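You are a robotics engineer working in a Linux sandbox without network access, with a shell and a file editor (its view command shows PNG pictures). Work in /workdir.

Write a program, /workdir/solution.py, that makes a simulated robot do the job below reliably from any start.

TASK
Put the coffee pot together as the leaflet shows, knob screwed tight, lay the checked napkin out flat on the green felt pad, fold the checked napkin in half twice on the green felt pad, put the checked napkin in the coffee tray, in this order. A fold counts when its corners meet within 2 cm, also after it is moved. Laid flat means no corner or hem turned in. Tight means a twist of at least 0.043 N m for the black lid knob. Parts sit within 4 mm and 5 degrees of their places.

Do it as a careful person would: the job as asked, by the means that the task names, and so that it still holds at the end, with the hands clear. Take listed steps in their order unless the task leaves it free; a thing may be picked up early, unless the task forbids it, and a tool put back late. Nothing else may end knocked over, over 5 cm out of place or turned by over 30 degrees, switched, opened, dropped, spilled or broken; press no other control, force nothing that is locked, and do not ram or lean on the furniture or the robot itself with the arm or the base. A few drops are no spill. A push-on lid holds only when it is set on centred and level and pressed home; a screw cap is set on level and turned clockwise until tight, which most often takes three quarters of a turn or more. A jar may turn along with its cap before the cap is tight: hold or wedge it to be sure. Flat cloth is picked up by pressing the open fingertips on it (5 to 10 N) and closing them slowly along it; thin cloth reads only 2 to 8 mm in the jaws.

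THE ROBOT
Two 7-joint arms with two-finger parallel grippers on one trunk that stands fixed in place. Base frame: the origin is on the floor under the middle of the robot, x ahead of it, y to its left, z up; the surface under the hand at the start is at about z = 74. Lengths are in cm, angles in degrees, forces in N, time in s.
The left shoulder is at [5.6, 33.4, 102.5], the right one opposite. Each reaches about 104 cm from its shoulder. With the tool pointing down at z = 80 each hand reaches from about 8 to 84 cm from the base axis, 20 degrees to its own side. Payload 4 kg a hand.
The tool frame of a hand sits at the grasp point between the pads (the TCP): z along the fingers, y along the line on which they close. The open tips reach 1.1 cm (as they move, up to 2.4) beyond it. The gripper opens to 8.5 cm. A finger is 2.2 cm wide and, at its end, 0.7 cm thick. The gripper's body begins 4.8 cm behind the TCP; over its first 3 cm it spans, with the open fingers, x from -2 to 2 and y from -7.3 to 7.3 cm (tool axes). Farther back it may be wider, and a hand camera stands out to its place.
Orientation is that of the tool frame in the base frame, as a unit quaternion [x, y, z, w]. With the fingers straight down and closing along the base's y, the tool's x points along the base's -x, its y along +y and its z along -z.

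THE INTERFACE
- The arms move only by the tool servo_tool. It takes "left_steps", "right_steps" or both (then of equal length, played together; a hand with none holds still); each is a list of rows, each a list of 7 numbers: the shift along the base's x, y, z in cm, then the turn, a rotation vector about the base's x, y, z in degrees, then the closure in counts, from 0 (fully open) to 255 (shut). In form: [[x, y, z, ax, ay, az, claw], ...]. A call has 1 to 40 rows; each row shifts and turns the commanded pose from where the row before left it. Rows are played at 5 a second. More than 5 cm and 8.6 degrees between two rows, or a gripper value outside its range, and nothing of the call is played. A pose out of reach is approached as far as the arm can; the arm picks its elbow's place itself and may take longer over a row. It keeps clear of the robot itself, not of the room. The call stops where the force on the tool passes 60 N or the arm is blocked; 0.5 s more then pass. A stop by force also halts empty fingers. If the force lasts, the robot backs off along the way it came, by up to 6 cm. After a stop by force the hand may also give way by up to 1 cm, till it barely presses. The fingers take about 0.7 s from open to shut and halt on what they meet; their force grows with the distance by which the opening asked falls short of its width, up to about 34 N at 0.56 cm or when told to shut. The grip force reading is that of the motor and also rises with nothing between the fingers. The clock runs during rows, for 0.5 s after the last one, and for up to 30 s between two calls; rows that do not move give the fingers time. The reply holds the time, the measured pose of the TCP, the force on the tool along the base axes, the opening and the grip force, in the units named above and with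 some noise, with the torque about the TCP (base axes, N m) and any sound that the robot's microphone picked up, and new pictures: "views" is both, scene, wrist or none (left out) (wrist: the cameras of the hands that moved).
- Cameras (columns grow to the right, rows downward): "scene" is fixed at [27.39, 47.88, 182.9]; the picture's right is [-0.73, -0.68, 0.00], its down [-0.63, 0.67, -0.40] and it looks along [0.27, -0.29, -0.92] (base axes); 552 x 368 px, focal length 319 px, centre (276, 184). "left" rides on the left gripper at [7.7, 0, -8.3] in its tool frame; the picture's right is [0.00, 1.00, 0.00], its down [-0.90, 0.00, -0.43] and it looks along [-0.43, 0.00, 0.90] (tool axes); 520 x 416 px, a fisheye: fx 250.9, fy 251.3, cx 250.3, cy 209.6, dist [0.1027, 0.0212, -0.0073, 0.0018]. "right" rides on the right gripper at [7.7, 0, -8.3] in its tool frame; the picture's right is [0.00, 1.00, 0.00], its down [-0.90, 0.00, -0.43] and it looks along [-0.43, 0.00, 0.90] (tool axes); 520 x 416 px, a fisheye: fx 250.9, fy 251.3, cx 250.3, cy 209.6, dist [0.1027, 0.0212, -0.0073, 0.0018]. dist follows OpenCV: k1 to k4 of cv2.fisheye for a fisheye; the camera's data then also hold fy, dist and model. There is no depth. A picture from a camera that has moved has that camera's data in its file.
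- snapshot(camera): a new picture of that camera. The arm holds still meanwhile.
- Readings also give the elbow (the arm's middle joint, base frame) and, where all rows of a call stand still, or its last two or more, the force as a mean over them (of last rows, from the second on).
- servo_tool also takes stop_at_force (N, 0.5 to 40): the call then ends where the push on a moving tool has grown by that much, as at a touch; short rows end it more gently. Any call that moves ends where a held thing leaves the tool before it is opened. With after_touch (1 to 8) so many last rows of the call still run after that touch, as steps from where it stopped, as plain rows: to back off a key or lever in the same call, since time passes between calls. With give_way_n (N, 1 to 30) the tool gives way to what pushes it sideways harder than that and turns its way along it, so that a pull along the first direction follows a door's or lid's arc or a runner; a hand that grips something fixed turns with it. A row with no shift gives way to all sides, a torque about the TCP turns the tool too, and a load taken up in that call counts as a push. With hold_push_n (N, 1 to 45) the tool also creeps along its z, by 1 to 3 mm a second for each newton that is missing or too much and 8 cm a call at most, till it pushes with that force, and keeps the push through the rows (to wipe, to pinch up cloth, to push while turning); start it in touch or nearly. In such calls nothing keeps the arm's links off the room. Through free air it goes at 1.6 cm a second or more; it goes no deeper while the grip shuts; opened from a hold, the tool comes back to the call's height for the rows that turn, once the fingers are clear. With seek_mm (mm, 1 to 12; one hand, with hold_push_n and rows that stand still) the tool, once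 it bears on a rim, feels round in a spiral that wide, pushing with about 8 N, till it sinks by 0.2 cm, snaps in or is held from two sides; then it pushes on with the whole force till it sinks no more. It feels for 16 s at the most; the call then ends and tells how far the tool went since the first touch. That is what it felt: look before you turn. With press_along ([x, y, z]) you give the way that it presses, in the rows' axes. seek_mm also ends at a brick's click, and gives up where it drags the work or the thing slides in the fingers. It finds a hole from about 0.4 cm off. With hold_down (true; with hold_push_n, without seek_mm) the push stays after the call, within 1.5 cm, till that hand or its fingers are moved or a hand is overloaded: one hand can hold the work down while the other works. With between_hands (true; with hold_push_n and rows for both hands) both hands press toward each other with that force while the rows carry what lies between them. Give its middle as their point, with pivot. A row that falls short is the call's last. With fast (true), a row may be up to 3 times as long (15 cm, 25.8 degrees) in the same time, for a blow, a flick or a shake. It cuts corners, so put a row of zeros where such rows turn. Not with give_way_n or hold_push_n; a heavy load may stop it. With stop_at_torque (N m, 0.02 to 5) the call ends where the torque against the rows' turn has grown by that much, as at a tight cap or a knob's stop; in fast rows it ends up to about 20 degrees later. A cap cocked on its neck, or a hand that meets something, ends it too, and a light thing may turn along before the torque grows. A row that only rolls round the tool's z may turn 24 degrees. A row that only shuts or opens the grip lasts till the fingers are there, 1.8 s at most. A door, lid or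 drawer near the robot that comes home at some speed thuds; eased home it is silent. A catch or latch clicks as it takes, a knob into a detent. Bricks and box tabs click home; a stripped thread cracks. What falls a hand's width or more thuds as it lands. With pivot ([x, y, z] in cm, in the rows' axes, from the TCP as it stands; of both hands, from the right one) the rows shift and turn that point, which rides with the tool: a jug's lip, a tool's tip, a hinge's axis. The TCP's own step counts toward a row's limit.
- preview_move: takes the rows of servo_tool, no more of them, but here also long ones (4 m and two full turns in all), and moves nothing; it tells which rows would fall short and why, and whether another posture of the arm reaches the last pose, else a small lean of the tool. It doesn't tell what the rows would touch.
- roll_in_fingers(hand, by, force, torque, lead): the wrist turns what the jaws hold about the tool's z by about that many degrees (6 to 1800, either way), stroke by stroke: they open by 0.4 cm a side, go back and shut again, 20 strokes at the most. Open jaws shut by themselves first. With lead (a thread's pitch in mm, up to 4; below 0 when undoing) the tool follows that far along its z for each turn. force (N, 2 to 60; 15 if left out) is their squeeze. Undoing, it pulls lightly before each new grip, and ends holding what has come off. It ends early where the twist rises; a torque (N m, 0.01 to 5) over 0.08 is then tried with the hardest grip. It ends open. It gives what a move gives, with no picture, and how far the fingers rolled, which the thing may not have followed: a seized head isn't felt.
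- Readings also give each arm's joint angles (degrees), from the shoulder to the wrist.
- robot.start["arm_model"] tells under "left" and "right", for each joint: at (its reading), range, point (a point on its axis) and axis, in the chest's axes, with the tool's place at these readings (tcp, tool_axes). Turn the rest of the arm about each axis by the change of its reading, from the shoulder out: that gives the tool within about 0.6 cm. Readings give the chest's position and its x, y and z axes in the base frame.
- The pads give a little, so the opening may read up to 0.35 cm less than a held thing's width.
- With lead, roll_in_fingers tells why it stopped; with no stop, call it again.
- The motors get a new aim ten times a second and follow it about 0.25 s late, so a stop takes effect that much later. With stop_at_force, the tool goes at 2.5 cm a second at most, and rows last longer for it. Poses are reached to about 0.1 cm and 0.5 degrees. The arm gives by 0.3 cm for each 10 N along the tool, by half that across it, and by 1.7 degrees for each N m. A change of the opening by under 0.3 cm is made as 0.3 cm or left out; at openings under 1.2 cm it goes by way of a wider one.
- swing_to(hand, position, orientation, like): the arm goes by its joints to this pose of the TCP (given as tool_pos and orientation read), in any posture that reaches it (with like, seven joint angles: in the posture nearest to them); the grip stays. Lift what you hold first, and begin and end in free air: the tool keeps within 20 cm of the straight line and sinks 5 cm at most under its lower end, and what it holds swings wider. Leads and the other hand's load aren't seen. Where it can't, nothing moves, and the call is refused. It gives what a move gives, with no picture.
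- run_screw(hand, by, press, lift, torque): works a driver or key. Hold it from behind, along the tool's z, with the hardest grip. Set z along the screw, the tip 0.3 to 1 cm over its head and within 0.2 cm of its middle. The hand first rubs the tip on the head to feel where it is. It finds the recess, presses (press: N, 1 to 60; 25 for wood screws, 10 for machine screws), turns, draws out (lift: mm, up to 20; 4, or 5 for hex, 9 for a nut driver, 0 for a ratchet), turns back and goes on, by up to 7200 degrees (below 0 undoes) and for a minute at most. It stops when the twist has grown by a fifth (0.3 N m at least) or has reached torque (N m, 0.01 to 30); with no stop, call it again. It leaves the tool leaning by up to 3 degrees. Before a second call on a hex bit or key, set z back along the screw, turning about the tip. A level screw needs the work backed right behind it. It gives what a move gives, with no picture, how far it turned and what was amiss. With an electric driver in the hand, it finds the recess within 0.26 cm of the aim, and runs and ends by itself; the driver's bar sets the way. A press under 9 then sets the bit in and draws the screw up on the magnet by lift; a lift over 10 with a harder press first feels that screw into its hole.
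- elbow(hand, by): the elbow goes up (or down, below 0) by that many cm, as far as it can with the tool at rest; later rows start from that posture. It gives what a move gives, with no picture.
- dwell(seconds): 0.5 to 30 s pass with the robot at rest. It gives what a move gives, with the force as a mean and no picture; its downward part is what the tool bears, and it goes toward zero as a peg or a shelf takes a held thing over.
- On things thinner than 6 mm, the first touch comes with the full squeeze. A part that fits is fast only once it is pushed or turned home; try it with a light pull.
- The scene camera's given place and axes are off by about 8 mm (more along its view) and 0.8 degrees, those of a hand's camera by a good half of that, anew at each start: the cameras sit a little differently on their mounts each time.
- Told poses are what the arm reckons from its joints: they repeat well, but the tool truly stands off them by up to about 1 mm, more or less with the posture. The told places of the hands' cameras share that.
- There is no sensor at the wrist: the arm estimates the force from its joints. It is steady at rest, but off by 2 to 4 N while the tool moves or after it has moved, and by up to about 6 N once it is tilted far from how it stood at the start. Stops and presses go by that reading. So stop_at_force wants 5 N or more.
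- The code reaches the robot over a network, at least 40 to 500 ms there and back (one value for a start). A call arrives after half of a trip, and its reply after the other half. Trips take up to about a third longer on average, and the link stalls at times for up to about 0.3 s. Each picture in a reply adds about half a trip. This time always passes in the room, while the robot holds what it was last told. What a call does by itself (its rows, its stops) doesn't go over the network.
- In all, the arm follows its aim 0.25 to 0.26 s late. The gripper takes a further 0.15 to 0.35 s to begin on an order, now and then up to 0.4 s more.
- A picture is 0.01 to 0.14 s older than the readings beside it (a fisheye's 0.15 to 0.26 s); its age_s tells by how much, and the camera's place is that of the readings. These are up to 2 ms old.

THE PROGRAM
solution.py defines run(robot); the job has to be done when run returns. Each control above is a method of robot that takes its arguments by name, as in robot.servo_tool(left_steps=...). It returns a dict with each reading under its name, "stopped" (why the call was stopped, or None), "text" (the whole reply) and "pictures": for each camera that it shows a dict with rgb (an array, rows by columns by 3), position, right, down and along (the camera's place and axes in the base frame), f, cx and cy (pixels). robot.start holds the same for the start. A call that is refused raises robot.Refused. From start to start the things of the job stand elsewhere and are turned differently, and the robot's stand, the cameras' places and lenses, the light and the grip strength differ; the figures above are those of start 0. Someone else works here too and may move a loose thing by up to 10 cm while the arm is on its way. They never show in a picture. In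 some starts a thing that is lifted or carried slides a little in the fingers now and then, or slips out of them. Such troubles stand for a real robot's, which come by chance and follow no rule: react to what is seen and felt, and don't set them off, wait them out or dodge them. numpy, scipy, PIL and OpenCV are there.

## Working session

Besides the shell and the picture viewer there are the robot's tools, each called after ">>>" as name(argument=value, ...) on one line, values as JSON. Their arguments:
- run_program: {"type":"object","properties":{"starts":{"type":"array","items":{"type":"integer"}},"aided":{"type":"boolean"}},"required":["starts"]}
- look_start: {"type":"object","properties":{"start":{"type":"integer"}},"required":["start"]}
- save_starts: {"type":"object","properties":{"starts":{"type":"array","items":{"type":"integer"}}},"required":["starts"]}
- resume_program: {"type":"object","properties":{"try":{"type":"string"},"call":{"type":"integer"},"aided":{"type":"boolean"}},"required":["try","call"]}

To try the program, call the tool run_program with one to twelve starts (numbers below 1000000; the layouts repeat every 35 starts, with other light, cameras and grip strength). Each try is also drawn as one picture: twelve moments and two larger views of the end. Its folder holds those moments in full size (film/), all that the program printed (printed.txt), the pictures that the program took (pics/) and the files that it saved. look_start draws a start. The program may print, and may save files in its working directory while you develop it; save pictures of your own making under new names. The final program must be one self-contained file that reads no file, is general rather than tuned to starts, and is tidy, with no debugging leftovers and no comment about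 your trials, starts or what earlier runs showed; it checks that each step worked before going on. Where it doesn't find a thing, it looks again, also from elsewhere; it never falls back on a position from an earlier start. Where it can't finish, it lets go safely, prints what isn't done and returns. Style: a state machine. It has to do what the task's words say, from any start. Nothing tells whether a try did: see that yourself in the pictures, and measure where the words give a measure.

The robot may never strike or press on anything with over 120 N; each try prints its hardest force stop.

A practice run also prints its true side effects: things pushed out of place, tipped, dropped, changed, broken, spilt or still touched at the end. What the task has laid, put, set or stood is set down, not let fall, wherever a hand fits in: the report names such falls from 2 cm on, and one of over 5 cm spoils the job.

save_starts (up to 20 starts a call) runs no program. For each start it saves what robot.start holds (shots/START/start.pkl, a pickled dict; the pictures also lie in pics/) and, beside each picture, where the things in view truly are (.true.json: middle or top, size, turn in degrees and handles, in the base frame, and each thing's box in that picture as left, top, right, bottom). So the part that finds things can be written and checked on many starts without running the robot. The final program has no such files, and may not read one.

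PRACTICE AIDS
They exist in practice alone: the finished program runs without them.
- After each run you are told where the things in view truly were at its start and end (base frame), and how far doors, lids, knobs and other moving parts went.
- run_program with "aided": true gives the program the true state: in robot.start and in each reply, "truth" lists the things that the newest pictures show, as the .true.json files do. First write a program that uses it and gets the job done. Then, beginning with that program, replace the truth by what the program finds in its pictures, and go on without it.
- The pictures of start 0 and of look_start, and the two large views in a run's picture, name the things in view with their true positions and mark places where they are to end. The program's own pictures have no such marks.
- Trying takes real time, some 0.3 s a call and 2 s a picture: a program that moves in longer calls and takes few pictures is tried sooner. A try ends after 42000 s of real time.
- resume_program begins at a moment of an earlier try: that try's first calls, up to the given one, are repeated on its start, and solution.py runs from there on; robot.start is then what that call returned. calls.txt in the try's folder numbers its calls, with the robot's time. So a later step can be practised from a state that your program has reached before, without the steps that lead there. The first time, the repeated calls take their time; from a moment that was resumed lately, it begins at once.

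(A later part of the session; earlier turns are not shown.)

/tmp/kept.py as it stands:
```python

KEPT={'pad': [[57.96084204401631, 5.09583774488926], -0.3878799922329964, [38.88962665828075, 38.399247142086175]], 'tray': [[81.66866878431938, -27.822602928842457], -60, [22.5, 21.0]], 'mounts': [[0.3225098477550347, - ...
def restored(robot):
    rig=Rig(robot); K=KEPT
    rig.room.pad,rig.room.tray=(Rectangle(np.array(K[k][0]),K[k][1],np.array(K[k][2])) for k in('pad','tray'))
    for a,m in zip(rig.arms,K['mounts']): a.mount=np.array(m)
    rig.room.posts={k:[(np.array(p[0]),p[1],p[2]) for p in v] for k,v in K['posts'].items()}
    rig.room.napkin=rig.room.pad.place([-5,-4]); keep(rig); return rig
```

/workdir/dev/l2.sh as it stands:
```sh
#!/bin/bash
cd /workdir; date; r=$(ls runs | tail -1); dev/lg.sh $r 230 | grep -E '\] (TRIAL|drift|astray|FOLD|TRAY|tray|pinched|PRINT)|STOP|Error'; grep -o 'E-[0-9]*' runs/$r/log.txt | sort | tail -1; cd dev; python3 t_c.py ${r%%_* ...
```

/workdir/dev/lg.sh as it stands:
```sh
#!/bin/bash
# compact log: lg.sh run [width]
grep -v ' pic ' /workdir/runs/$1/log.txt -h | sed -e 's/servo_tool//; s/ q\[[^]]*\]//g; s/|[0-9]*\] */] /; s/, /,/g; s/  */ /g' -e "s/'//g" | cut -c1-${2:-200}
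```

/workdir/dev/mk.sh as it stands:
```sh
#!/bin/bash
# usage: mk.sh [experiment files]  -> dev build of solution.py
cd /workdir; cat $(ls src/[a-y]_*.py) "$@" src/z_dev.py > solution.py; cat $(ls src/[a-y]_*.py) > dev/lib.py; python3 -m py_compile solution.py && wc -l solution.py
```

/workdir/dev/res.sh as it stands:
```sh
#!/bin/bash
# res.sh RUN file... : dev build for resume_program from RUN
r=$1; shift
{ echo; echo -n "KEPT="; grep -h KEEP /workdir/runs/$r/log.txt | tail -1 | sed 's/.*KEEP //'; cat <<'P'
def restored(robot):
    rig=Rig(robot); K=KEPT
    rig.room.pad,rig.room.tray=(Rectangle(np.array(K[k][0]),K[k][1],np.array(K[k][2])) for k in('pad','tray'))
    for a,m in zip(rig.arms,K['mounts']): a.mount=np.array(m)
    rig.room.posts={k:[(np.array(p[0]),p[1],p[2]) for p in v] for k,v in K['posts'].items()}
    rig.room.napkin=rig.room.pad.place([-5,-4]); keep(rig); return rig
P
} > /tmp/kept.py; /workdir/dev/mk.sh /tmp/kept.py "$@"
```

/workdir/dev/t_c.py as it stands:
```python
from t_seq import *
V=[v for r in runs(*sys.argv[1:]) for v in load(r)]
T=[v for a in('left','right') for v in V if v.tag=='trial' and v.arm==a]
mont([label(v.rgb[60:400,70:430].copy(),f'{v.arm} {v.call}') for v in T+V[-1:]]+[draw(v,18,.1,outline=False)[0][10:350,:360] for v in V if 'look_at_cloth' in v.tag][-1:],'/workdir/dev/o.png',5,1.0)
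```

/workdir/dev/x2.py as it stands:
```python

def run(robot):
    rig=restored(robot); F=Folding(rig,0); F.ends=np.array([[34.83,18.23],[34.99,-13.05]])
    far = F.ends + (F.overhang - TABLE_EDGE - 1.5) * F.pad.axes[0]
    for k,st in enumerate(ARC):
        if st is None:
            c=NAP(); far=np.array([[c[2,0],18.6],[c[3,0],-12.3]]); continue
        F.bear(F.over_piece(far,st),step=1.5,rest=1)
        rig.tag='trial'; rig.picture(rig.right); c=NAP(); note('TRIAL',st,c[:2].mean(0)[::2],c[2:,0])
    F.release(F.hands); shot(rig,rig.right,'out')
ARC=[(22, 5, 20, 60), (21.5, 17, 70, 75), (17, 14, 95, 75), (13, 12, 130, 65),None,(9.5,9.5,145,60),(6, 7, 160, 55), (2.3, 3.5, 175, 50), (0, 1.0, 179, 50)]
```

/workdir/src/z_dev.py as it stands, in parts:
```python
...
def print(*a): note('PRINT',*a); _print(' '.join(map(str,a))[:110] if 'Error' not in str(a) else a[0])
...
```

```bash
cd /workdir; cat src/f_cloth.py src/n_cloth.py src/y_run.py
```

```text
# ---------------------------------------------------------------- seeing the napkin

SIDE, CHECK, STRIPE = 31.2, 3.9, 1.1
CURLED = 0.6  # so much of a corner's tip is missing from the outline where it does not lie flat
HALO = 0.25  # by which the light cloth outshines the dark felt around it

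# A point of the outline: the bearing from it into the cloth, how much it looks like a corner of the napkin
# (0 to 1), and how many of that corner's two hems are striped.
Tip = namedtuple("Tip", "place inward likeness stripes")


class Quadrangle(namedtuple("Quadrangle", "corners hems missing waviness")):
    """Corners, anticlockwise from the near right one; side lengths; how much of each corner's tip is not
    seen; and how far the outline strays from the sides."""

    @property
    def centre(self):
        return self.corners.mean(0)

    @property
    def middles(self):
        return (self.corners + np.roll(self.corners, -1, 0)) / 2

    @property
    def yaw(self):
        return float(wrap(bearing(np.roll(self.corners, -1, 0) - self.corners), 90).mean())


def cloth_mask(chart, rgb, seen, on_pad):
    """The cells that hang together with the napkin's red stripes and are neither felt nor wood; None if none."""
    rgb = chart.blur(rgb, 0.12)
    red, light = redness(rgb), lightness(rgb)
    stripes = seen & (red - chart.blur(red, 0.9) > 0.012) & (red > np.median(red[seen & ~on_pad]) + 0.03)
    stripes &= largest(chart.depth(~stripes) < 1.7)
    if stripes.sum() * chart.cell ** 2 < 12:
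        return None
    away = chart.depth(~stripes)
    felt = on_pad & (greenness(rgb) > 0.5 * np.percentile(np.r_[greenness(rgb)[on_pad & seen], 0.2], 90))
    labels = np.full(seen.shape, cv2.GC_PR_BGD, np.uint8)
    labels[chart.depth(away < 2.2) > 1.9] = cv2.GC_PR_FGD
    labels[chart.depth(away < 2.0) > 2.6] = cv2.GC_FGD
    labels[(away > 5.5) | felt | ~seen] = cv2.GC_BGD
    features = np.clip(np.stack([60 * light - 150, 110 + 600 * yellowness(rgb), 110 + 400 * red], -1), 0, 255)
    cv2.grabCut(features.astype(np.uint8), labels, None, None, None, 3, cv2.GC_INIT_WITH_MASK)
    on_wood = (labels % 2 == 1) & ((away < 1) | (light > np.percentile(light[stripes], 20) - 0.2))
    mask = np.where(on_pad, seen & ~felt & (away < 5.5), on_wood)
    return ndimage.binary_fill_holes(largest(chart.blur(mask, 0.22) > 0.5))


class Cloth:
    """The napkin as one picture shows it from above."""

    def __init__(self, view, centre, room):
        self.view = view
        self.chart = chart = Chart(centre, 34, 0.15)
        ground, pad = at(chart.xy, PAD_TOP + 0.1), room.pad
        rgb, seen = view.colours(ground)
        x, y = np.moveaxis(chart.xy - pad.centre, -1, 0)
        table = (x > -pad.size[0] / 2 - 2) & ((x < 24) | (y < -14))
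        clear = (np.abs(room.tray.beyond(chart.xy)) > 1.2) & (chart.depth(chart.blur(blueness(rgb), 0.4) < 0.2) > 1.0)
        self.mask = cloth_mask(chart, rgb, seen & table & clear, pad.beyond(chart.xy) < -0.3)
        if self.mask is None:
            raise Trouble("the napkin is not in sight")
        self.red = redness(rgb)
        self.cells = chart.xy[self.mask]
        self.area, self.centre = len(self.cells) * chart.cell ** 2, self.cells.mean(0)
        self.outline = chart.xy[self.mask & (chart.depth(self.mask) < 1.2 * chart.cell)]
        self.whole = chart.read(chart.depth(seen), self.outline).min() > 0.5

    def tips(self):
        """The points of the outline, sharpest first."""
        reach = 3.0
        disc = norm(Chart((0, 0), reach, self.chart.cell).xy) < reach
        angles = 360 * self.chart.read(cv2.filter2D(self.mask.astype(np.float32), -1, disc / disc.sum()), self.outline)
        tips = []
        while angles.min() < 155:
            place = self.outline[np.argmin(angles)]
            tips.append(self.match_corner(place, bearing(self.cells[norm(self.cells - place) < 5.5].mean(0) - place)))
            angles[norm(self.outline - place) < 3.5] = 360
        return tips

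    def match_corner(self, place, inward):
        """Lays the pattern of each of the napkin's corners, with its two hems, over this point of the outline."""
        cell, before, size, play = 0.25, 4, 42, 12
        along = (np.arange(size) - before + 0.5) * cell
        u, v = np.meshgrid(along, along, indexing="ij")
        body = (np.minimum(u, v) > 0.2) & (u + v > 3)
        hems = np.sign(np.minimum(u, v)) * (np.abs(np.abs(np.minimum(u, v)) - 0.65) < 0.35) * (u + v > 3)
        lines = [(along % CHECK < STRIPE) if striped else (along % CHECK > CHECK - STRIPE) for striped in (0, 1)]
        wide = (np.moveaxis(np.indices((size + play + 6,) * 2), 0, -1) - before - play + 0.5) * cell
        red = np.where(self.mask, np.clip(self.red, *np.percentile(self.red[self.mask], [20, 95])),
                       np.median(self.red[self.mask]))
        best = Tip(place, float(inward), 0.0, 0)
        for angle in inward + np.arange(-24, 25, 3):
            points = place + wide @ heading(np.array([angle - 45, angle + 45]))
            edges = cv2.matchTemplate(self.chart.read(self.mask, points), np.float32(hems / (hems > 0).sum()), cv2.TM_CCORR)
            patch = self.chart.read(red, points)
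            for first, second in itertools.product((0, 1), (0, 1)):
                pattern = np.float32(lines[first][:, None] + 1.0) * np.float32(lines[second] + 1.0)
                match = cv2.matchTemplate(patch, pattern, cv2.TM_CCOEFF_NORMED, mask=body.astype(np.uint8))
                likeness = float((np.nan_to_num(match, posinf=0) * np.maximum(edges, 0)).max())
                if likeness > best.likeness:
                    best = best._replace(likeness=likeness, stripes=first + second)
        return best

    def quadrangle(self):
        """Where the outline's four sides meet if they are drawn on straight, and how the outline departs from them."""
        corners = Rectangle.around(self.outline).corners
        for band in (3.5, 1.5, 0.8):
            corners = np.array([self.meeting_point(corners[k], corners[[k - 1, (k + 1) % 4]], band) for k in range(4)])
        hems = np.roll(corners, -1, 0) - corners
        offsets = self.outline[:, None] - corners
        off_hem = np.abs(np.einsum("nkd,kd->nk", offsets, heading(bearing(hems) + 90))).min(1)
        between = norm(offsets).min(1) > 4.5
        corners += np.sqrt(2) * HALO * unit(corners.mean(0) - corners)
        return Quadrangle(corners, norm(hems) - 2 * HALO, norm(offsets).min(0), off_hem[between].max(initial=0))

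    def meeting_point(self, corner, neighbours, band):
        normals, levels = [], []
        for span in neighbours - corner:
            axes = heading(bearing(span) + np.array([0, 90]))
            along, aside = ((self.outline - corner) @ axes.T).T
            near = (along > 0.11 * norm(span)) & (along < 5 + 0.3 * norm(span)) & (np.abs(aside) < band)
            if near.sum() < 12:
                return corner
            slope, offset = np.polyfit(along[near], aside[near], 1)
            normals.append(axes[1] - slope * axes[0])
            levels.append(normals[-1] @ corner + offset)
        return np.linalg.lstsq(normals, levels)[0]


def find_again(before, after, place, expected, reach, turned=0.0, half=5.0):
    """Where the cloth around a place has got to in a later view, by its pattern and its hems, and how alike it looks."""
    def pattern(view, frame, size):
        local = Chart((0, 0), size, cell).xy
        red = redness(view.colours(at(frame.place(local), place[2]))[0])
        check = red[np.abs(local).max(-1) < CHECK / 2]
        return np.float32(np.clip((red - check.mean()) / (check.std() + 1e-4), -1.6, 1.6))

    cell, there = 0.1, Rectangle(expected, turned, None)
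    match = cv2.matchTemplate(pattern(after, there, half + reach), pattern(before, Rectangle(place[:2], 0, None), half), cv2.TM_CCOEFF_NORMED)
    shift, likeness = Chart((0, 0), reach, cell).peak(match)
    if not turned: note("drift", shift, likeness)
    return there.place(shift * (likeness > 0.4)), likeness


# ---------------------------------------------------------------- handling the napkin

# A pinch of cloth: the middle between the fingertips, the bearing along which they close, their opening, the roll
# that sets the finger behind that bearing a little lower, and how far the wrist is to turn afterward.
Nip = namedtuple("Nip", "place across gap roll rotation", defaults=(0.0, 0.0))


def fingertips_at(point, axes, gap):
    """The goal that has the middle between the fingertips over the point, and their edges at its height."""
    return Goal(point - tip_length(gap) * axes[:, 2] + np.abs(axes[2, :2]) @ [1.1, 0.5] * UP, axes, gap)


def holds_cloth(arm):
    return arm.asked_gap == SHUT and 0.05 < arm.gap < 1.5


class ClothWork(Machine):
    """The moves that the machines which handle the napkin share."""

    def __init__(self, rig):
        super().__init__(rig)
        self.pad = rig.room.pad
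        self.lookouts = itertools.cycle([self.pad.centre, self.room.tray.centre, *self.pad.place([(-5, -32), (-8, 20)])])

    def ease(self, arm, goal):
        """How well a goal suits the arm; below zero it is out of reach or too near something."""
        camera = (goal.pos + WRIST_AND_CAMERA @ goal.axes.T)[:, 2].min() - PAD_TOP
        return min(arm.slack(goal), self.room.clearance(arm.outline(goal)) - 1.0, camera - 1.0, 2.0)

    def holding_goal(self, arm, tips, yaw, lean=(0, 0)):
        """The goal with the fingertips there that suits the arm, and leans as nearly as it can by lean."""
        changes = [np.zeros(2)] + [tilt * heading(way) for tilt in (12, 24, 36, 48) for way in range(0, 360, 45)]
        goals = [(norm(change), fingertips_at(tips, attitude(yaw, lean + change), SHUT)) for change in changes]
        return max(goals, key=lambda option: self.ease(arm, option[1]) - option[0] / 30)[1]

    def hover(self, goals):
        for arm in sorted(goals, key=lambda arm: norm(arm.pos[:2] - self.pad.centre)):
            self.rig.travel(arm, arm.within_reach(goals[arm]._replace(pos=goals[arm].pos + 6 * UP)))

    def check_hold(self, arms):
        if not all(map(holds_cloth, arms)):
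            raise Trouble("the fingers do not hold the cloth")

    def bear(self, paths, **options):
        """Carries the cloth along {arm: goals}. Cloth that settles in the jaws stops the robot, so it sets out again."""
        for _ in range(4):
            stopped = self.rig.move(paths, **options)
            if not stopped:
                return
            if max(norm(arm.force) for arm in paths) > 12:
                break
            paths = {arm: path[int(np.argmin([norm(goal.pos - arm.pos) for goal in path])):] for arm, path in paths.items()}
            paths = {arm: path[-min(map(len, paths.values())):] for arm, path in paths.items()}
        raise Trouble(stopped)

    def release(self, arms):
        """Opens the fingers, with the lower one staying where it is, and draws them back."""
        paths = {}
        for arm in arms:
            opened = arm.pos + 1.3 * arm.axes[2, 1] * arm.axes[:, 1]
            clear = opened - 4.5 * arm.axes[:, 2]
            paths[arm] = [arm.within_reach(Goal(pos, arm.axes, 2.8)) for pos in [opened] * 4 + [clear, clear + 3 * UP]]
        self.bear(paths, step=1.0)

    def shove(self, poses, touches, gap=SHUT, yaw=0):
        """Slides the cloth through the poses (x, y, yaw), pressing lightly at {arm: place on the cloth}."""
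        frames = [Rectangle(pose[:2], pose[2], None) for ends in itertools.pairwise(poses) for pose in np.linspace(*ends, 4)]
        paths = {arm: [fingertips_at(at(frame.place(touch), PAD_TOP + 0.25), attitude(frame.yaw + yaw), gap) for frame in frames]
                 for arm, touch in touches.items()}
        self.hover({arm: path[0] for arm, path in paths.items()})
        self.rig.move({arm: [Goal(path[0].pos + UP), path[0]] for arm, path in paths.items()})
        self.rig.move({arm: [path[0]] * 2 + path for arm, path in paths.items()}, step=1.0, hold_push_n=7)
        self.rig.move({arm: [Goal(arm.pos + 5 * UP)] for arm in paths})

    def view_napkin(self):
        self.park(self.rig.left)
        lean = np.interp(self.room.napkin[0], [64, 88], [8, 30])
        return self.rig.look(self.rig.right, viewpoint(at(self.room.napkin - [4, 0], PAD_TOP), 42, 0, (lean, 0)))

    def look_at_cloth(self):
        """Looks where the napkin is expected, and from there on until all of it is in the picture."""
        for _ in range(4):
            view = self.view_napkin()
            try:
                cloth = Cloth(view, self.room.napkin, self.room)
            except Trouble:
                self.room.napkin = next(self.lookouts)
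                continue
            astray, self.room.napkin = norm(cloth.centre - self.room.napkin), cloth.centre
            if astray < (15 if cloth.whole else 4):
                return cloth
        raise Trouble("the napkin is not in sight")

    def abandon(self):
        """Sets down whatever cloth is still held before it lets go."""
        holders = [arm for arm in self.rig.arms if holds_cloth(arm) and arm.pos[2] > PAD_TOP + 8]
        for height in range(5, 25, 3) if holders else ():
            onto_table = max(self.pad.centre[0] - 8 - min(arm.pos[0] for arm in holders), 0)
            goals = {arm: arm.goal._replace(pos=at(arm.pos[:2] + [onto_table, 0], PAD_TOP + height)) for arm in holders}
            if all(self.ease(arm, goal) > 0 for arm, goal in goals.items()):
                self.rig.move({arm: [goal] for arm, goal in goals.items()}, step=2)
                break
        super().abandon()

    def recover(self):
        self.abandon()
        for arm in self.rig.arms:
            self.park(arm)
        return self.begin


class Spreading(ClothWork):
    """Lifts the napkin by ever better points and lays it out again, until it lies flat on the pad."""

    patience = 36

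    def __init__(self, rig):
        super().__init__(rig)
        self.cloth = self.shape = self.plan = None
        self.misses = self.strokes = 0
        self.areas = []
        self.chance = np.random.default_rng(0)

    def nip_at(self, tip):
        """A pinch of the very tip, with one finger beside the cloth; after a miss, askew or with both fingers on it."""
        inside, skew, gap, roll = ((1.6, 0, 4.6, 2.5), (1.5, 25, 5, 2), (1.5, -25, 5, 2), (4, 45, 4, 0))[self.misses % 4]
        return Nip(tip.place + inside * heading(tip.inward + skew * (roll > 0)), tip.inward + skew, gap, roll)

    def worth(self, one, other):
        """How good two tips are to lift the napkin by: best are the two ends of one hem."""
        span = other.place - one.place
        beside = np.mean((self.cloth.cells - one.place) @ heading(bearing(span) + 90) > 0)
        beside = min(beside, 1 - beside)
        if not 17 < norm(span) < 38 or beside > 0.3:
            return -np.inf
        corners = np.clip((np.array([one.likeness, other.likeness]) - 0.3) / 0.45, 0, 1)
        one_hem = corners.min() * (abs(one.stripes - other.stripes) == 1)
        return (corners.sum() + 0.5 * one_hem - 1.5 * beside + min(norm(span), 30) / 30 + 0.3 * abs(unit(span)[1])
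                - (one.place[0] + other.place[0]) / 400 + 0.2 * max(self.misses - 1, 0) * self.chance.normal())

    def pinch_options(self, arm, nip):
        """(merit, goal) for each way in which the arm can make the nip."""
        ground = min(self.room.ground(nip.place + out * heading(nip.across)) for out in (-2.5, 2.5))
        for yaw, tilt in itertools.product((nip.across - 90, nip.across + 90), range(-36, 37, 12)):
            lean = tilt * heading(nip.across - 90) + nip.roll * heading(nip.across)
            goal = fingertips_at(at(nip.place, ground + 0.05), attitude(yaw, lean), nip.gap)
            ease = min(arm.slack(goal._replace(pos=goal.pos + 3 * UP)), self.ease(arm, goal))
            wound = abs(arm.unwound(yaw, nip.place) + nip.rotation + 15 * arm.side)
            if ease > 0:
                yield ease - abs(tilt) / 6 - max(wound - 100, 0) / 15, goal

    def plan_pinch(self, nips):
        """The easiest {arm: goal} for the pinches {arm: nip}; None if there is none."""
        plans = []
        for choice in itertools.product(*(self.pinch_options(arm, nip) for arm, nip in nips.items())):
            merits, goals = zip(*choice)
            plans.append((sum(merits), dict(zip(nips, goals))))
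        return next((goals for _, goals in sorted(plans, key=lambda plan: -plan[0]) if room_between(goals) > 1), None)

    def plan_lay(self, one, other):
        """The pinches of two tips, and how far each hand then turns for the napkin to trail toward the robot."""
        for left, right in sorted(((one, other), (other, one)), key=lambda pair: -pair[0].place[1]):
            swing = wrap(90 - bearing(left.place - right.place))
            turned_over = (self.cloth.centre - right.place) @ heading(-swing) > 0
            nips = {self.rig.left: self.nip_at(left), self.rig.right: self.nip_at(right)}
            rotations = {arm: swing - turned_over * np.clip(2 * wrap(nip.across + swing), -80, 80) for arm, nip in nips.items()}
            nips = {arm: nip._replace(rotation=rotations[arm]) for arm, nip in nips.items()}
            if abs(swing) < 115 and (goals := self.plan_pinch(nips)):
                note("plan", swing, turned_over)
                return goals, rotations
        return None

    def pinch(self, goals):
        """Presses the open fingertips on the cloth at {arm: goal}, shuts them slowly and lifts a little."""
        self.misses += 1
        self.hover(goals)
        self.rig.move({arm: [goal._replace(pos=goal.pos + UP), goal] for arm, goal in goals.items()})
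        for share in (0.35, 0.0):
            rows = {arm: [[0.0, 0.0, -0.001 * bool(k), 0.0, 0.0, 0.0, counts(np.interp(k, [0, 5], [arm.gap, share * goal.gap]))]
                          for k in range(8)] for arm, goal in goals.items()}
            self.rig.play(rows, hold_push_n=7)
        self.bear({arm: [Goal(goal.pos + 3 * UP)] for arm, goal in goals.items()}, step=1.5)
        note("pinched", [arm.gap for arm in goals], "variant", self.misses - 1)
        self.check_hold(goals)

    # The states.

    def begin(self):
        return self.assess

    def assess(self):
        self.cloth = cloth = self.look_at_cloth()
        self.shape = shape = cloth.quadrangle()
        note("CLOTH area", cloth.area, "open", TRUTH.get("checked napkin", {}).get("lies_open"), shape.hems, shape.missing, shape.waviness, TRUTH.get("checked napkin", {}).get("own_corners"))
        if np.abs(shape.hems - SIDE).max() < 1.5 and shape.waviness < 1.6 and shape.missing.max() < 3.5:
            if self.pad.beyond(shape.corners).max() > -1.3 or abs(shape.yaw) > 5:
                return self.square_up
            if shape.missing.max() < (0.8 + 0.1 * self.visits["smooth"] if self.strokes else CURLED) and shape.waviness < 1.0:
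                return None
            if shape.missing.max() >= CURLED and self.strokes < 2:
                return self.smooth
        self.strokes = 0
        self.areas.append(cloth.area)
        stuck = len(self.areas) > 3 and max(self.areas[-3:]) < min(self.areas[-4] + 40, 0.7 * SIDE ** 2)
        if cloth.area > 0.31 * SIDE ** 2 and not stuck:
            pairs = [(self.worth(*pair), pair) for pair in itertools.combinations(cloth.tips(), 2)]
            for worth, pair in sorted(pairs, key=lambda option: -option[0]):
                self.plan = np.isfinite(worth) and self.plan_lay(*pair)
                if self.plan:
                    note("PAIR", min(t.likeness for t in pair) > .55, *pair)
                    return self.lay_by_two
        self.areas.clear()
        return self.lay_by_one

    def lay_by_one(self):
        """Hangs the napkin from one tip, which undoes its tangles, and draws it out along the pad."""
        arm, middle = self.rig.right, self.cloth.centre
        tips = sorted(self.cloth.tips(), key=lambda tip: -max(tip.likeness, 0.5) + (self.misses > 1) * self.chance.normal())
        nips = [self.nip_at(tip)._replace(rotation=wrap(-90 - tip.inward, 180)) for tip in tips]
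        for nip in nips + [Nip(middle, bearing(arm.outward(middle)) + 90, 6)]:
            if goals := self.plan_pinch({arm: nip}):
                break
        else:
            raise Trouble("no part of the napkin is within reach")
        note("ONE", Tip(nip.place - 1.6 * heading(nip.across), float(nip.across), 0.0, 0))
        self.pinch(goals)
        yaw = yaw_and_lean(arm.axes)[0] + nip.rotation
        end = at(self.pad.centre + [-3, 14], PAD_TOP + 1)
        way = [at(nip.place, PAD_TOP + 36), end + [0, -45, 46], end + [0, -22, 23], end]
        self.bear({arm: [self.holding_goal(arm, point, yaw) for point in way[:2]]}, rest=3)
        self.check_hold([arm])
        self.bear({arm: [self.holding_goal(arm, point, yaw) for point in way[2:]]}, step=3.5)
        self.release([arm])
        self.misses = 0
        self.room.napkin = end[:2] + [0, -18]
        return self.assess

    def lay_by_two(self):
        """Hangs the napkin from two tips, pulls it taut, and draws it onto the pad over the table's edge."""
        def abreast(*stations):
            middle = self.pad.centre + [0, min(14.7 - width / 2, -0.7)]
            return {arm: [self.holding_goal(arm, at(middle + [x, arm.side * width / 2], PAD_TOP + z), yaws[arm])
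                          for x, z in stations] for arm in goals}

        rig, (goals, rotations) = self.rig, self.plan
        self.pinch(goals)
        self.room.napkin = self.pad.centre
        yaws = {arm: arm.unwound(yaw_and_lean(arm.axes)[0], arm.pos) for arm in goals}
        between = (rig.left.pos + rig.right.pos) / 2
        width = max(norm(rig.left.fingertips - rig.right.fingertips) - 2, 17)
        self.bear({arm: [arm.within_reach(Goal(at(0.95 * arm.pos + 0.05 * between, PAD_TOP + 14), arm.axes))] for arm in goals})
        self.check_hold(goals)
        yaws = {arm: np.clip(yaw + rotations[arm] + 15 * arm.side, -135, 135) - 15 * arm.side for arm, yaw in yaws.items()}
        self.bear(abreast((-8, 37)), rest=2)
        self.check_hold(goals)
        rig.move({rig.right: [Goal(rig.right.pos + [0, width - 42, 0])]}, step=0.4, stop_at_force=7)
        width = min(norm(rig.left.fingertips - rig.right.fingertips) - 0.6, 35)
        note("STRETCH", width + 0.6, rig.left.force, rig.right.force)
        self.check_hold(goals)
        self.bear(abreast((TABLE_EDGE - 4, 36), (TABLE_EDGE - 4, 19)), step=3, rest=3)
        self.bear(abreast((-8, 7), (3, 4), (8, 2.5), (13.5, 1)), step=2.5)
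        self.release(goals)
        self.misses = 0
        return self.assess

    def square_up(self):
        """Presses lightly with both hands, and so slides the napkin straight and to the middle of the pad."""
        self.shove([[*self.shape.centre, self.shape.yaw], [*self.pad.place([-1, -1.5]), self.pad.yaw]],
                   {arm: [0, 10 * arm.side] for arm in self.rig.arms})
        self.room.napkin = self.pad.centre
        return self.assess

    def smooth(self):
        """Strokes the curled corners out toward their tips, just high enough not to drag the cloth."""
        for arm, ends in ((self.rig.left, (2, 3)), (self.rig.right, (0, 1))):
            for corner in (self.shape.corners[k] for k in ends if self.shape.missing[k] >= CURLED):
                self.park(self.rig.other(arm))
                inward = unit(self.shape.centre - corner)
                goal = self.holding_goal(arm, at(corner, PAD_TOP), wrap(bearing(inward) + 90, 180))
                path = [goal._replace(pos=goal.pos + at(inside * inward, height))
                        for inside, height in ((7, 1.5), (7, 0.35), (3, 0.35), (0, 0.25), (-1.5, 0.25), (-1.5, 3))]
                self.hover({arm: path[1]})
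                self.rig.move({arm: path}, step=1.2)
        self.strokes += 1
        return self.assess


# ---------------------------------------------------------------- the job

class Job(Machine):
    """The steps of the task in their order, each done by a machine of its own."""

    patience = 4
    DUTIES = ("putting the coffee pot together", "laying the napkin out flat", "folding the napkin twice",
              "putting the napkin in the tray")

    def __init__(self, rig):
        super().__init__(rig)
        self.done = 0

    def step(self, machine, following, done):
        """Runs a step's machine. A napkin that has come into disorder is laid out anew."""
        try:
            if not machine.run():
                return self.withdraw
        except Spoilt as spoilt:
            print(spoilt)
            self.done = 1
            return self.spread
        self.done = done
        return following

    # The states.

    def begin(self):
        return self.step(Bearings(self.rig), self.assemble, 0)

    def assemble(self):
        return self.step(Assembly(self.rig), self.spread, 1)

    def spread(self):
        return self.step(Spreading(self.rig), self.fold, 2)

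    def fold(self):
        return self.step(Folding(self.rig, 0), self.fold_again, 2)

    def fold_again(self):
        return self.step(Folding(self.rig, 1), self.stow, 3)

    def stow(self):
        return self.step(Stowing(self.rig), self.withdraw, 4)

    def withdraw(self):
        for arm in self.rig.arms:
            self.park(arm)

    def recover(self):
        self.abandon()
        return self.withdraw


def run(robot):
    job = Job(Rig(robot))
    job.run()
    if job.done < len(job.DUTIES):
        print("Not done: %s." % "; ".join(job.DUTIES[job.done:]))
```

```bash
cd /workdir; cat src/z_dev.py; dev/lg.sh $(ls runs | tail -1) 230 | grep TRIAL
```

```text
# ---- development only
import pickle as _pk, time as _tm, traceback as _tb
_LOG=[]; _F=open('log.txt','w'); _T0=_tm.time(); TRUTH={}; _CLK=[0]
def note(*a):
    s=' '.join(np.array2string(x,precision=2,suppress_small=True,max_line_width=300).replace('\n','') if isinstance(x,np.ndarray) else f'{x:.2f}' if isinstance(x,float) else str(x) for x in a)
    _F.write(f'[{_CLK[0]:.0f}|{_tm.time()-_T0:.0f}] '+s+'\n'); _F.flush()
class _Spy:
    def __init__(s,r):
        s._r=r; s.Refused=r.Refused; s.start=dict(r.start); s.n=0
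        if 'left_tool_pos' not in s.start: s.start.update(r.dwell(seconds=.5)); s.n=1
        if 'arm_model' not in s.start: s.start['arm_model']=_MODEL
        s._truth(s.start)
    def _truth(s,r):
        t=r.get('truth')
        if isinstance(t,dict): t=t.get('things')
        for a in t or []: TRUTH[a['name']]=a
    def __getattr__(s,k):
        f=getattr(s._r,k)
        def g(**kw):
            r=f(**kw); s.n+=1; s._truth(r)
            if k!='snapshot' and 'clock' in r:
                _CLK[0]=r['clock']
                hs=[h for h in('left','right') if h+'_steps' in kw or kw.get('hand')==h] or ['left','right']
                note(f'   #{s.n}',k,{a:b for a,b in kw.items() if 'steps' not in a and a not in('orientation','like','position','hand')} or '',*[f"|{h[0]} {r[h+'_tool_pos']} F{r[h+'_contact_force']} T{r[h+'_torque'][2]} g{r[h+'_finger_gap']} q{np.round(r[h+'_joint angles']).astype(int).tolist()} E{r[h+'_elbow'][1]:.0f}" for h in hs],('STOP '+r['stopped'][:90]) if r['stopped'] else '',
                  ' / '.join(l for l in r['text'].split('\n') if not l.startswith(('left','right','clock','chest','truth')))[:400])
            return r
        return g
_pic=Rig.picture
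def _picture(s,arm):
    v=_pic(s,arm); import sys
    f=sys._getframe(1); tag=[]
    while f and len(tag)<4: tag.append(f.f_code.co_name); f=f.f_back
    d=dict(v.__dict__); d['tool']=tuple(v.tool); d.pop('free'); d['rgb']=cv2.imencode('.png',v.rgb)[1]
    _LOG.append(dict(view=d,arm=arm.name,mount=arm.mount.copy(),tag=getattr(s,'tag',None) or '<'.join(tag),truth=dict(TRUTH),call=s.robot.n)); note(f'   #{s.robot.n} pic',len(_LOG)-1,arm.name,_LOG[-1]['tag'])
    return v
Rig.picture=_picture
_NAMES={'pot':'blue enamel pot','filter chamber':'filter chamber','tamper':'coffee tamper','water sieve':'water sieve','lid':'enamel lid','knob':'black lid knob'}
def err(part,centre,arm=None):
    t=TRUTH.get(_NAMES[part.name]); return None if t is None else np.r_[(centre-t['centre'])@(np.eye(3) if arm is None else arm.axes),t['tilt']]
def _wrap(cls):
    import functools
    r=cls.run
    class C(Counter):
        def __setitem__(s,k,v): note('STATE',k,v); Counter.__setitem__(s,k,v)
    def run(s): s.visits=C(); return r(s)
    cls.run=run
_wrap(Machine)
_print=print
def print(*a): note('PRINT',*a); _print(' '.join(map(str,a))[:110] if 'Error' not in str(a) else a[0])
_run=run
def run(robot):
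    try: _run(_Spy(robot))
    except Exception: note(_tb.format_exc()); print(_tb.format_exc()[-600:])
    finally: _pk.dump(_LOG,open('log.pkl','wb')); note('end'); _F.flush()
_MODEL={'left': {'point': [[6.0, 33.0, -12.84], [5.62, 33.38, 0.0], [13.08, 41.57, 17.9], [20.69, 48.84, 36.13], [36.96, 36.12, 33.21], [45.36, 29.88, 31.55], [45.38, 29.89, 14.81]], 'tcp': [45.4, 29.91, 0.6]}, 'right': {'point': [[6.0, -33.0, -12.84], [6.3, -33.45, 0.0], [11.54, -30.74, 20.2], [15.99, -27.03, 40.44], [29.9, -12.36, 35.34], [37.18, -5.12, 32.73], [37.25, -5.12, 15.98]], 'tcp': [37.31, -5.14, 1.78]}}
def keep(rig): note('KEEP',repr(dict(pad=[np.array(a).tolist() for a in rig.room.pad],tray=[np.array(a).tolist() for a in rig.room.tray],mounts=[a.mount.tolist() for a in rig.arms],posts={k:[(np.array(p[0]).tolist(),float(p[1]),float(p[2])) for p in v] for k,v in rig.room.posts.items()})))
def report(what,shape):
    c=np.array(TRUTH.get('checked napkin',{}).get('own_corners',np.zeros((4,3)))); d=np.sort(norm(c[:,None]-c)[np.triu_indices(4,1)])
    note(what,'gaps',d[:2] if what=='FOLD1' else d[-1],'hems',shape.hems,'miss',shape.missing,shape.waviness,c)
def NAP(): return np.array(TRUTH.get('checked napkin',{}).get('own_corners',np.zeros((4,3))))
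def shot(rig,arm,what):
    rig.tag='trial'; rig.picture(arm); rig.tag=None; c=NAP(); note('TRIAL',what,[a.gap for a in rig.arms],c)
def both(rig,what,arms):
    if PICS:
        rig.tag='trial'
        for a in arms: rig.picture(a)
    rig.tag=None; note('TRIAL',what,[a.gap for a in rig.arms],NAP())
def watch(rig,what):
    if PICS>1 and what=='turn': rig.travel(rig.left, viewpoint(at(rig.right.pos, TABLE), 45, -90, 50 * heading(-90)))
    if PICS>1 and what=='hang': rig.travel(rig.left, rig.left.within_reach(viewpoint(at(rig.room.tray.centre, TABLE+8), 48, -70, 60 * heading(-70))))
    both(rig,what,rig.arms if PICS>1 else [rig.right])
PICS=globals().get('PICS',1)
[589] TRIAL (22,5,20,60) [35.25 80.1 ] [65. 65.7]
[593] TRIAL (21.5,17,70,75) [35.25 91.15] [56.7 57.4]
[595] TRIAL (17,14,95,75) [39.45 88. ] [56.7 57.4]
[597] TRIAL (13,12,130,65) [42.75 86.65] [56.7 57.4]
[599] TRIAL (9.5,9.5,145,60) [46.65 84.5 ] [56.7 57.3]
[601] TRIAL (6,7,160,55) [50.1 82.4] [56.7 57.3]
[603] TRIAL (2.3,3.5,175,50) [53.75 79.5 ] [57.5 58.4]
[605] TRIAL (0,1.0,179,50) [56. 77.2] [59.2 59.9]
[608] TRIAL out [2.75,2.75] [[ 56.9 -12.1 75.4] [ 56. 18.9 74.8] [ 59.2 19.2 74.5] [ 59.9 -11.8 75. ]]
```

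```bash
cd /workdir; sed -i 's/^ARC=.*/ARC=[(22, 5, 20, 60), (21.5, 17, 70, 75), (17, 15.5, 95, 75), (13, 14, 125, 65),None,(8.5,12,145,60),(4.5, 8.5, 160, 55), (1.7, 4.5, 175, 50), (0, 1.0, 179, 50)]/' dev/x2.py; dev/res.sh 075_start41 dev/x2.py
```

```text
1984 solution.py
```

>>> resume_program(try="075_start41", call=205, aided=true)

```text
start 41: the program ran to its end; ended at 608 s after 18 calls; force stops 0; side effects: none; picture: runs/077_start41/film.png
truly, at the start (base frame, cm): blue enamel pot middle [65.7, 30.9, 80.0], turned -23.0 degrees; filter chamber middle [64.2, 56.2, 78.0], turned -9.0 degrees; coffee tamper middle [59.9, 45.7, 76.7], turned 90.0 degrees; water sieve middle [45.4, 42.1, 74.9], turned -94.0 degrees; enamel lid middle [45.1, 28.4, 75.5], turned -84.0 degrees; black lid knob middle [46.5, 54.9, 75.1], turned 83.0 degrees; checked napkin middle [48.2, -25.6, 76.1], its own corners [[44.6, -15.5, 74.1], [42.4, -24.4, 76.1], [49.9, -27.5, 78.4], [50.7, -18.9, 75.2]], 19% lying open; green felt pad top [58.0, 5.3, 74.4], turned -90.0 degrees; coffee tray top [82.0, -27.7, 74.5], turned -59.0 degrees; coffee tray middle [82.0, -27.7, 75.5], turned -59.0 degrees
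truly, at the end (base frame, cm): blue enamel pot middle [65.7, 30.9, 80.0], turned -23.0 degrees; filter chamber middle [64.2, 56.2, 78.0], turned -9.0 degrees; coffee tamper middle [59.9, 45.7, 76.7], turned 90.0 degrees; water sieve middle [45.4, 42.1, 74.9], turned -94.0 degrees; enamel lid middle [44.5, 29.1, 75.5], turned -83.0 degrees; black lid knob middle [46.5, 54.9, 75.1], turned 83.0 degrees; checked napkin middle [49.3, 3.2, 74.5], its own corners [[57.1, -12.2, 75.3], [55.8, 18.9, 74.6], [56.9, 18.6, 74.5], [57.3, -12.1, 74.8]], 51% lying open; green felt pad top [58.0, 5.3, 74.4], turned -90.0 degrees; coffee tray top [82.0, -27.7, 74.5], turned -59.0 degrees; coffee tray middle [82.0, -27.7, 75.5], turned -59.0 degrees; leaflet middle [92.6, 14.2, 87.3], turned -96.0 degrees
```

```bash
cd /workdir; dev/l2.sh
```

```text
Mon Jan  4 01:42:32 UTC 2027
[589] TRIAL (22,5,20,60) [35.25 80.1 ] [65. 65.7]
[593] TRIAL (21.5,17,70,75) [35.35 91.1 ] [56.7 57.3]
[595] TRIAL (17,15.5,95,75) [39.4 89.55] [56.7 57.3]
[597] TRIAL (13,14,125,65) [43. 88.65] [56.7 57.3]
[599] TRIAL (8.5,12,145,60) [47.6 86.9] [56.8 57.3]
[601] TRIAL (4.5,8.5,160,55) [51.5 84. ] [56.8 57.3]
[603] TRIAL (1.7,4.5,175,50) [54.25 80.45] [56.8 57.3]
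[605] TRIAL (0,1.0,179,50) [55.9 77.25] [56.9 57.3]
[608] TRIAL out [2.75,2.75] [[ 57.1 -12.2 75.3] [ 55.8 18.9 74.6] [ 56.9 18.6 74.5] [ 57.3 -12.1 74.8]]
E-45
```

```bash
cd /workdir; sed -i 's/^ARC=.*/ARC=[(22, 5, 20, 60), (21.5, 17, 70, 75), (17, 16.5, 95, 75), (13, 15.5, 120, 65),None,(8,13.3,140,60),(3.8, 9.5, 158, 55), (1.1, 5, 172, 50), (0, 1.0, 179, 50)]/' dev/x2.py; dev/res.sh 075_start41 dev/x2.py
```

```text
1984 solution.py
```

>>> resume_program(try="075_start41", call=205, aided=true)

```text
start 41: the program ran to its end; ended at 608 s after 18 calls; force stops 0; side effects: none; picture: runs/078_start41/film.png
truly, at the start (base frame, cm): blue enamel pot middle [65.7, 30.9, 80.0], turned -23.0 degrees; filter chamber middle [64.2, 56.2, 78.0], turned -9.0 degrees; coffee tamper middle [59.9, 45.7, 76.7], turned 90.0 degrees; water sieve middle [45.4, 42.1, 74.9], turned -94.0 degrees; enamel lid middle [45.1, 28.4, 75.5], turned -84.0 degrees; black lid knob middle [46.5, 54.9, 75.1], turned 83.0 degrees; checked napkin middle [48.2, -25.6, 76.1], its own corners [[44.6, -15.5, 74.1], [42.4, -24.4, 76.1], [49.9, -27.5, 78.4], [50.7, -18.9, 75.2]], 19% lying open; green felt pad top [58.0, 5.3, 74.4], turned -90.0 degrees; coffee tray top [82.0, -27.7, 74.5], turned -59.0 degrees; coffee tray middle [82.0, -27.7, 75.5], turned -59.0 degrees
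truly, at the end (base frame, cm): blue enamel pot middle [65.7, 30.9, 80.0], turned -23.0 degrees; filter chamber middle [64.2, 56.2, 78.0], turned -9.0 degrees; coffee tamper middle [59.9, 45.7, 76.7], turned 90.0 degrees; water sieve middle [45.4, 42.1, 74.9], turned -94.0 degrees; enamel lid middle [44.5, 29.1, 75.5], turned -83.0 degrees; black lid knob middle [46.5, 54.9, 75.1], turned 83.0 degrees; checked napkin middle [50.2, 3.2, 74.7], its own corners [[57.0, -12.3, 75.3], [56.8, 18.6, 75.1], [56.9, 18.6, 74.5], [57.3, -12.2, 74.8]], 46% lying open; green felt pad top [58.0, 5.3, 74.4], turned -90.0 degrees; coffee tray top [82.0, -27.7, 74.5], turned -59.0 degrees; coffee tray middle [82.0, -27.7, 75.5], turned -59.0 degrees; leaflet middle [92.6, 14.2, 87.3], turned -96.0 degrees
```

```bash
cd /workdir; dev/l2.sh; cat dev/t_st.py; cat dev/t_fo.py
```

```text
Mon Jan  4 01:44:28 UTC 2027
[589] TRIAL (22,5,20,60) [35.25 80.1 ] [65. 65.7]
[593] TRIAL (21.5,17,70,75) [35.35 91.1 ] [56.7 57.3]
[595] TRIAL (17,16.5,95,75) [39.35 90.55] [56.7 57.3]
[597] TRIAL (13,15.5,120,65) [43. 90.15] [56.7 57.3]
[599] TRIAL (8,13.3,140,60) [48.15 88.2 ] [56.9 57.3]
[601] TRIAL (3.8,9.5,158,55) [52.2 84.85] [56.9 57.3]
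[603] TRIAL (1.1,5,172,50) [54.85 81. ] [56.9 57.3]
[604] TRIAL (0,1.0,179,50) [55.9 77.15] [56.9 57.3]
[608] TRIAL out [2.75,2.75] [[ 57. -12.3 75.3] [ 56.8 18.6 75.1] [ 56.9 18.6 74.5] [ 57.3 -12.2 74.8]]
E-45
import sys,re,glob,numpy as np
np.set_printoptions(precision=1,suppress=True,linewidth=200,floatmode='fixed',sign=' ')
def A(m): return np.array([float(x) for x in re.findall(r'-?\d+\.?\d*',m)])
def C(l): return A(re.findall(r'\[\[.*?\]\]',l)[-1]).reshape(-1,3)
F=sys.argv[1]
for d in sorted(sum([glob.glob('../runs/%s_start*'%r) for r in sys.argv[2:]],[]),key=lambda s:(s.split('_')[0],int(s.split('start')[1]))):
    L=[l for l in open(d+'/log.txt') if re.search(r'\] (TRIAL|FOLD|TRAY|drift|astray)',l)]
    for k,l in enumerate(L):
        if 'TRIAL in' not in l: continue
        f=[x for x in L[:k] if 'FOLD' in x][-1]; S={}
        if F not in f: continue
        for j,x in enumerate(L[k:]):
            w=x.split()
            if w[1]=='drift': continue
            S[w[2] if w[1]=='TRIAL' else 'after']=x
            if w[2]=='top': dr=np.r_[[A(re.findall(r'drift (.*)',y)[0]) for y in L[k+j-2:k+j]]]
            if w[1]!='TRIAL': break
        if 'out' not in S: continue
        c={t:C(x) for t,x in S.items()}; o=np.argsort(c['in'][:,0]); n,fa=o[:2],o[2:]
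        ends=A(re.findall(r'\[\[.*?\]\]',L[k-1])[1]).reshape(2,2); far=A(re.findall(r'\[\[.*?\]\]',S['top'])[0]).reshape(2,2)
        if F=='FOLD1':
            N=lambda t:c[t][n].mean(0)[:2]; G=lambda t:c[t][fa].mean(0)[:2]
            print(d[8:].replace('_start','/').ljust(7),'near-end',N('in')-ends[1],'grip',N('shut')-N('in'),'far-est',G('top')-far[1],'slid',G('down')-G('top'),'down-est',N('down')-far[1],'rel',N('out')-N('down')-G('out')+G('down'),'=',N('out')-G('out'),dr[:,0])
        else:
            n=n[np.argsort(-c['in'][n,1])]; fa=fa[np.argsort(-c['in'][fa,1])]
            print(d[8:].replace('_start','/').ljust(7),'near-end',(c['shut'][n,:2]-ends).ravel(),'far-est',(c['top'][fa,:2]-far).ravel(),'slid',(c['down']-c['top'])[fa,0],'out-est',(c['out'][n,:2]-far).ravel(),dr[:,0])
import sys,re,glob,numpy as np
np.set_printoptions(precision=1,suppress=True,linewidth=200,floatmode='fixed',sign=' ')
def C(l):
    m=re.findall(r'\[\[.*?\]\]',l)[-1]; return np.array([float(x) for x in re.findall(r'-?\d+\.?\d*',m)]).reshape(-1,3)
sp=lambda c:'%.1f'%np.linalg.norm(c[:,None]-c,axis=-1).max()
A={'L':[],'R':[],'2':[]}
for d in sorted(sum([glob.glob('../runs/%s_start*'%r) for r in sys.argv[1:]],[]),key=lambda s:(s.split('_')[0],int(s.split('start')[1]))):
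    L=[l for l in open(d+'/log.txt') if re.search(r'\] (TRIAL|FOLD|TRAY)',l)]
    out=d[8:].replace('_start','/').ljust(7)
    for k,l in enumerate(L):
        if 'TRIAL in' not in l: continue
        c0=C(L[k-1]); n=L[k-1].split()[1]; S={}
        for x in L[k+1:]:
            w=x.split(); S[w[2] if w[1]=='TRIAL' else 'after']=x
            if w[1]!='TRIAL': break
        if 'after' not in S or 'shut' not in S: continue
        o=np.argsort(c0[:,0]); near,far=o[:2],o[2:]; c=C(S['after']); g=re.findall(r'shut \[(.*?)\]',S['shut'])[0].replace(' ','')
        if n=='FOLD0' and 'down' in S:
            near=near[np.argsort(-c0[near,1])]; far=far[np.argsort(-c0[far,1])]
            for j,s in enumerate('LR'): e=c[near[j]]-c[far[j]]; A[s].append(e); out+=f' {s}{e}'
        elif n=='FOLD1' and 'down' in S:
            e=c[near].mean(0)-c[far].mean(0); A['2'].append(e)
            out+=f' | g{g} n{c[near[0]]-c[near[1]]} f{c[far[0]]-c[far[1]]} d{e} ={sp(c)}'
        elif n=='FOLD2':
            out+=' | g'+g.split(',')[1]+' '+' '.join(sp(C(S[t])) for t in('shut','towed','low','after') if t in S)
        else: out+=' miss'
    print(out)
for k,v in A.items(): print(k,np.median(v,0),np.std(v,0))
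```

View /workdir/dev/o.png

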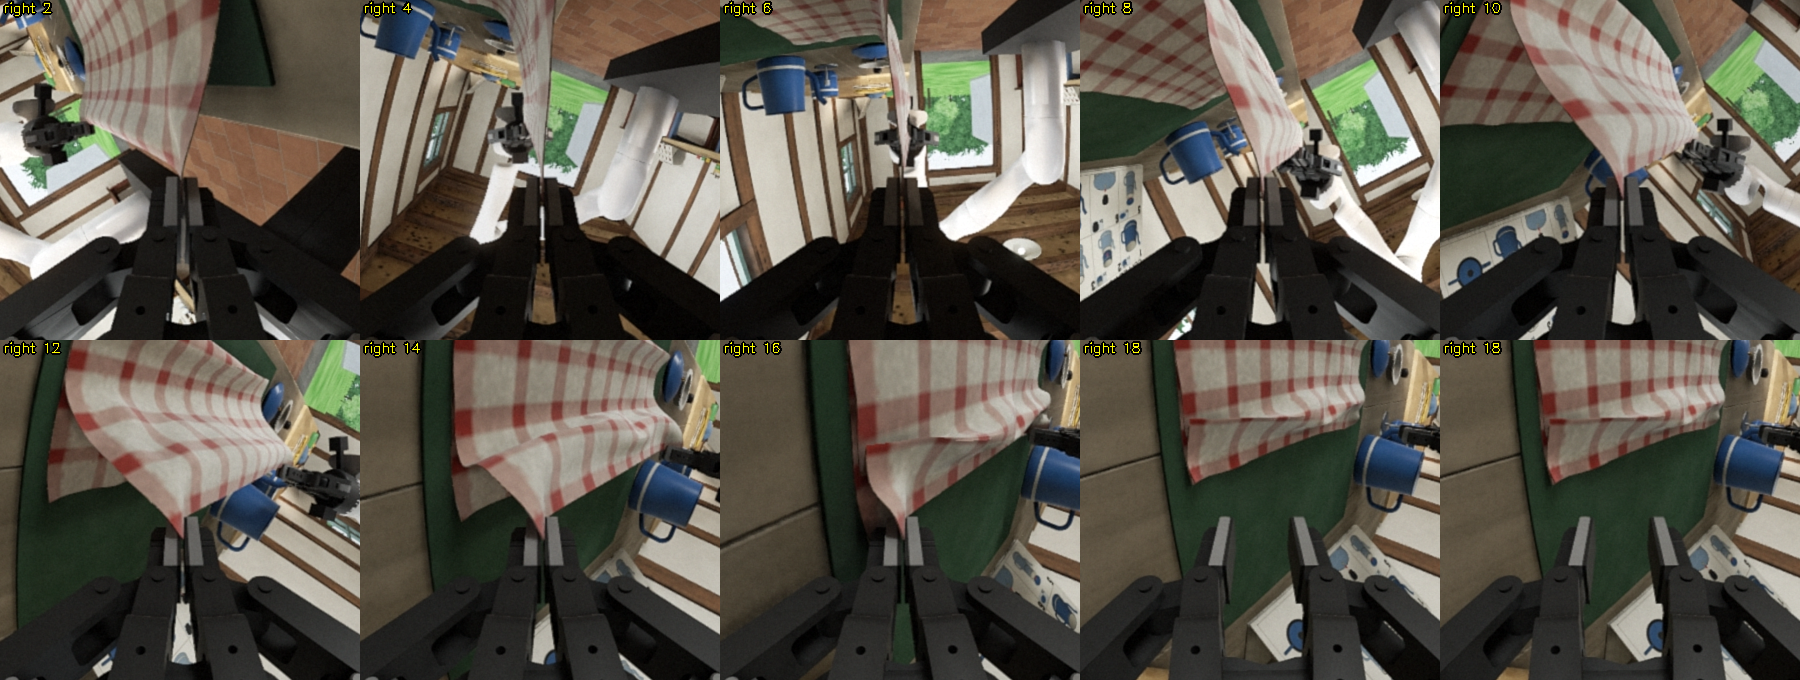

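```bash
cd /workdir; ls runs/078_start41/film runs/077_start41/film; python3 -c "
import cv2,glob,numpy as np
o=[]
for r in ('077','078'):
    f=sorted(glob.glob('runs/%s_start41/film/*'%r)); print(f[-3:]); o.append(np.hstack([cv2.resize(cv2.imread(x),(900,600)) for x in f[-2:]]))
cv2.imwrite('dev/o2.png',np.vstack(o))"
```

```text
runs/077_start41/film:
00_586s.png
01_586s.png
02_586s.png
03_586s.png
04_586s.png
05_586s.png
06_608s.png
07_608s.png
08_608s.png
09_608s.png
10_608s.png
11_608s.png

runs/078_start41/film:
00_586s.png
01_586s.png
02_586s.png
03_586s.png
04_586s.png
05_586s.png
06_608s.png
07_608s.png
08_608s.png
09_608s.png
10_608s.png
11_608s.png
['runs/077_start41/film/09_608s.png', 'runs/077_start41/film/10_608s.png', 'runs/077_start41/film/11_608s.png']
['runs/078_start41/film/09_608s.png', 'runs/078_start41/film/10_608s.png', 'runs/078_start41/film/11_608s.png']
```

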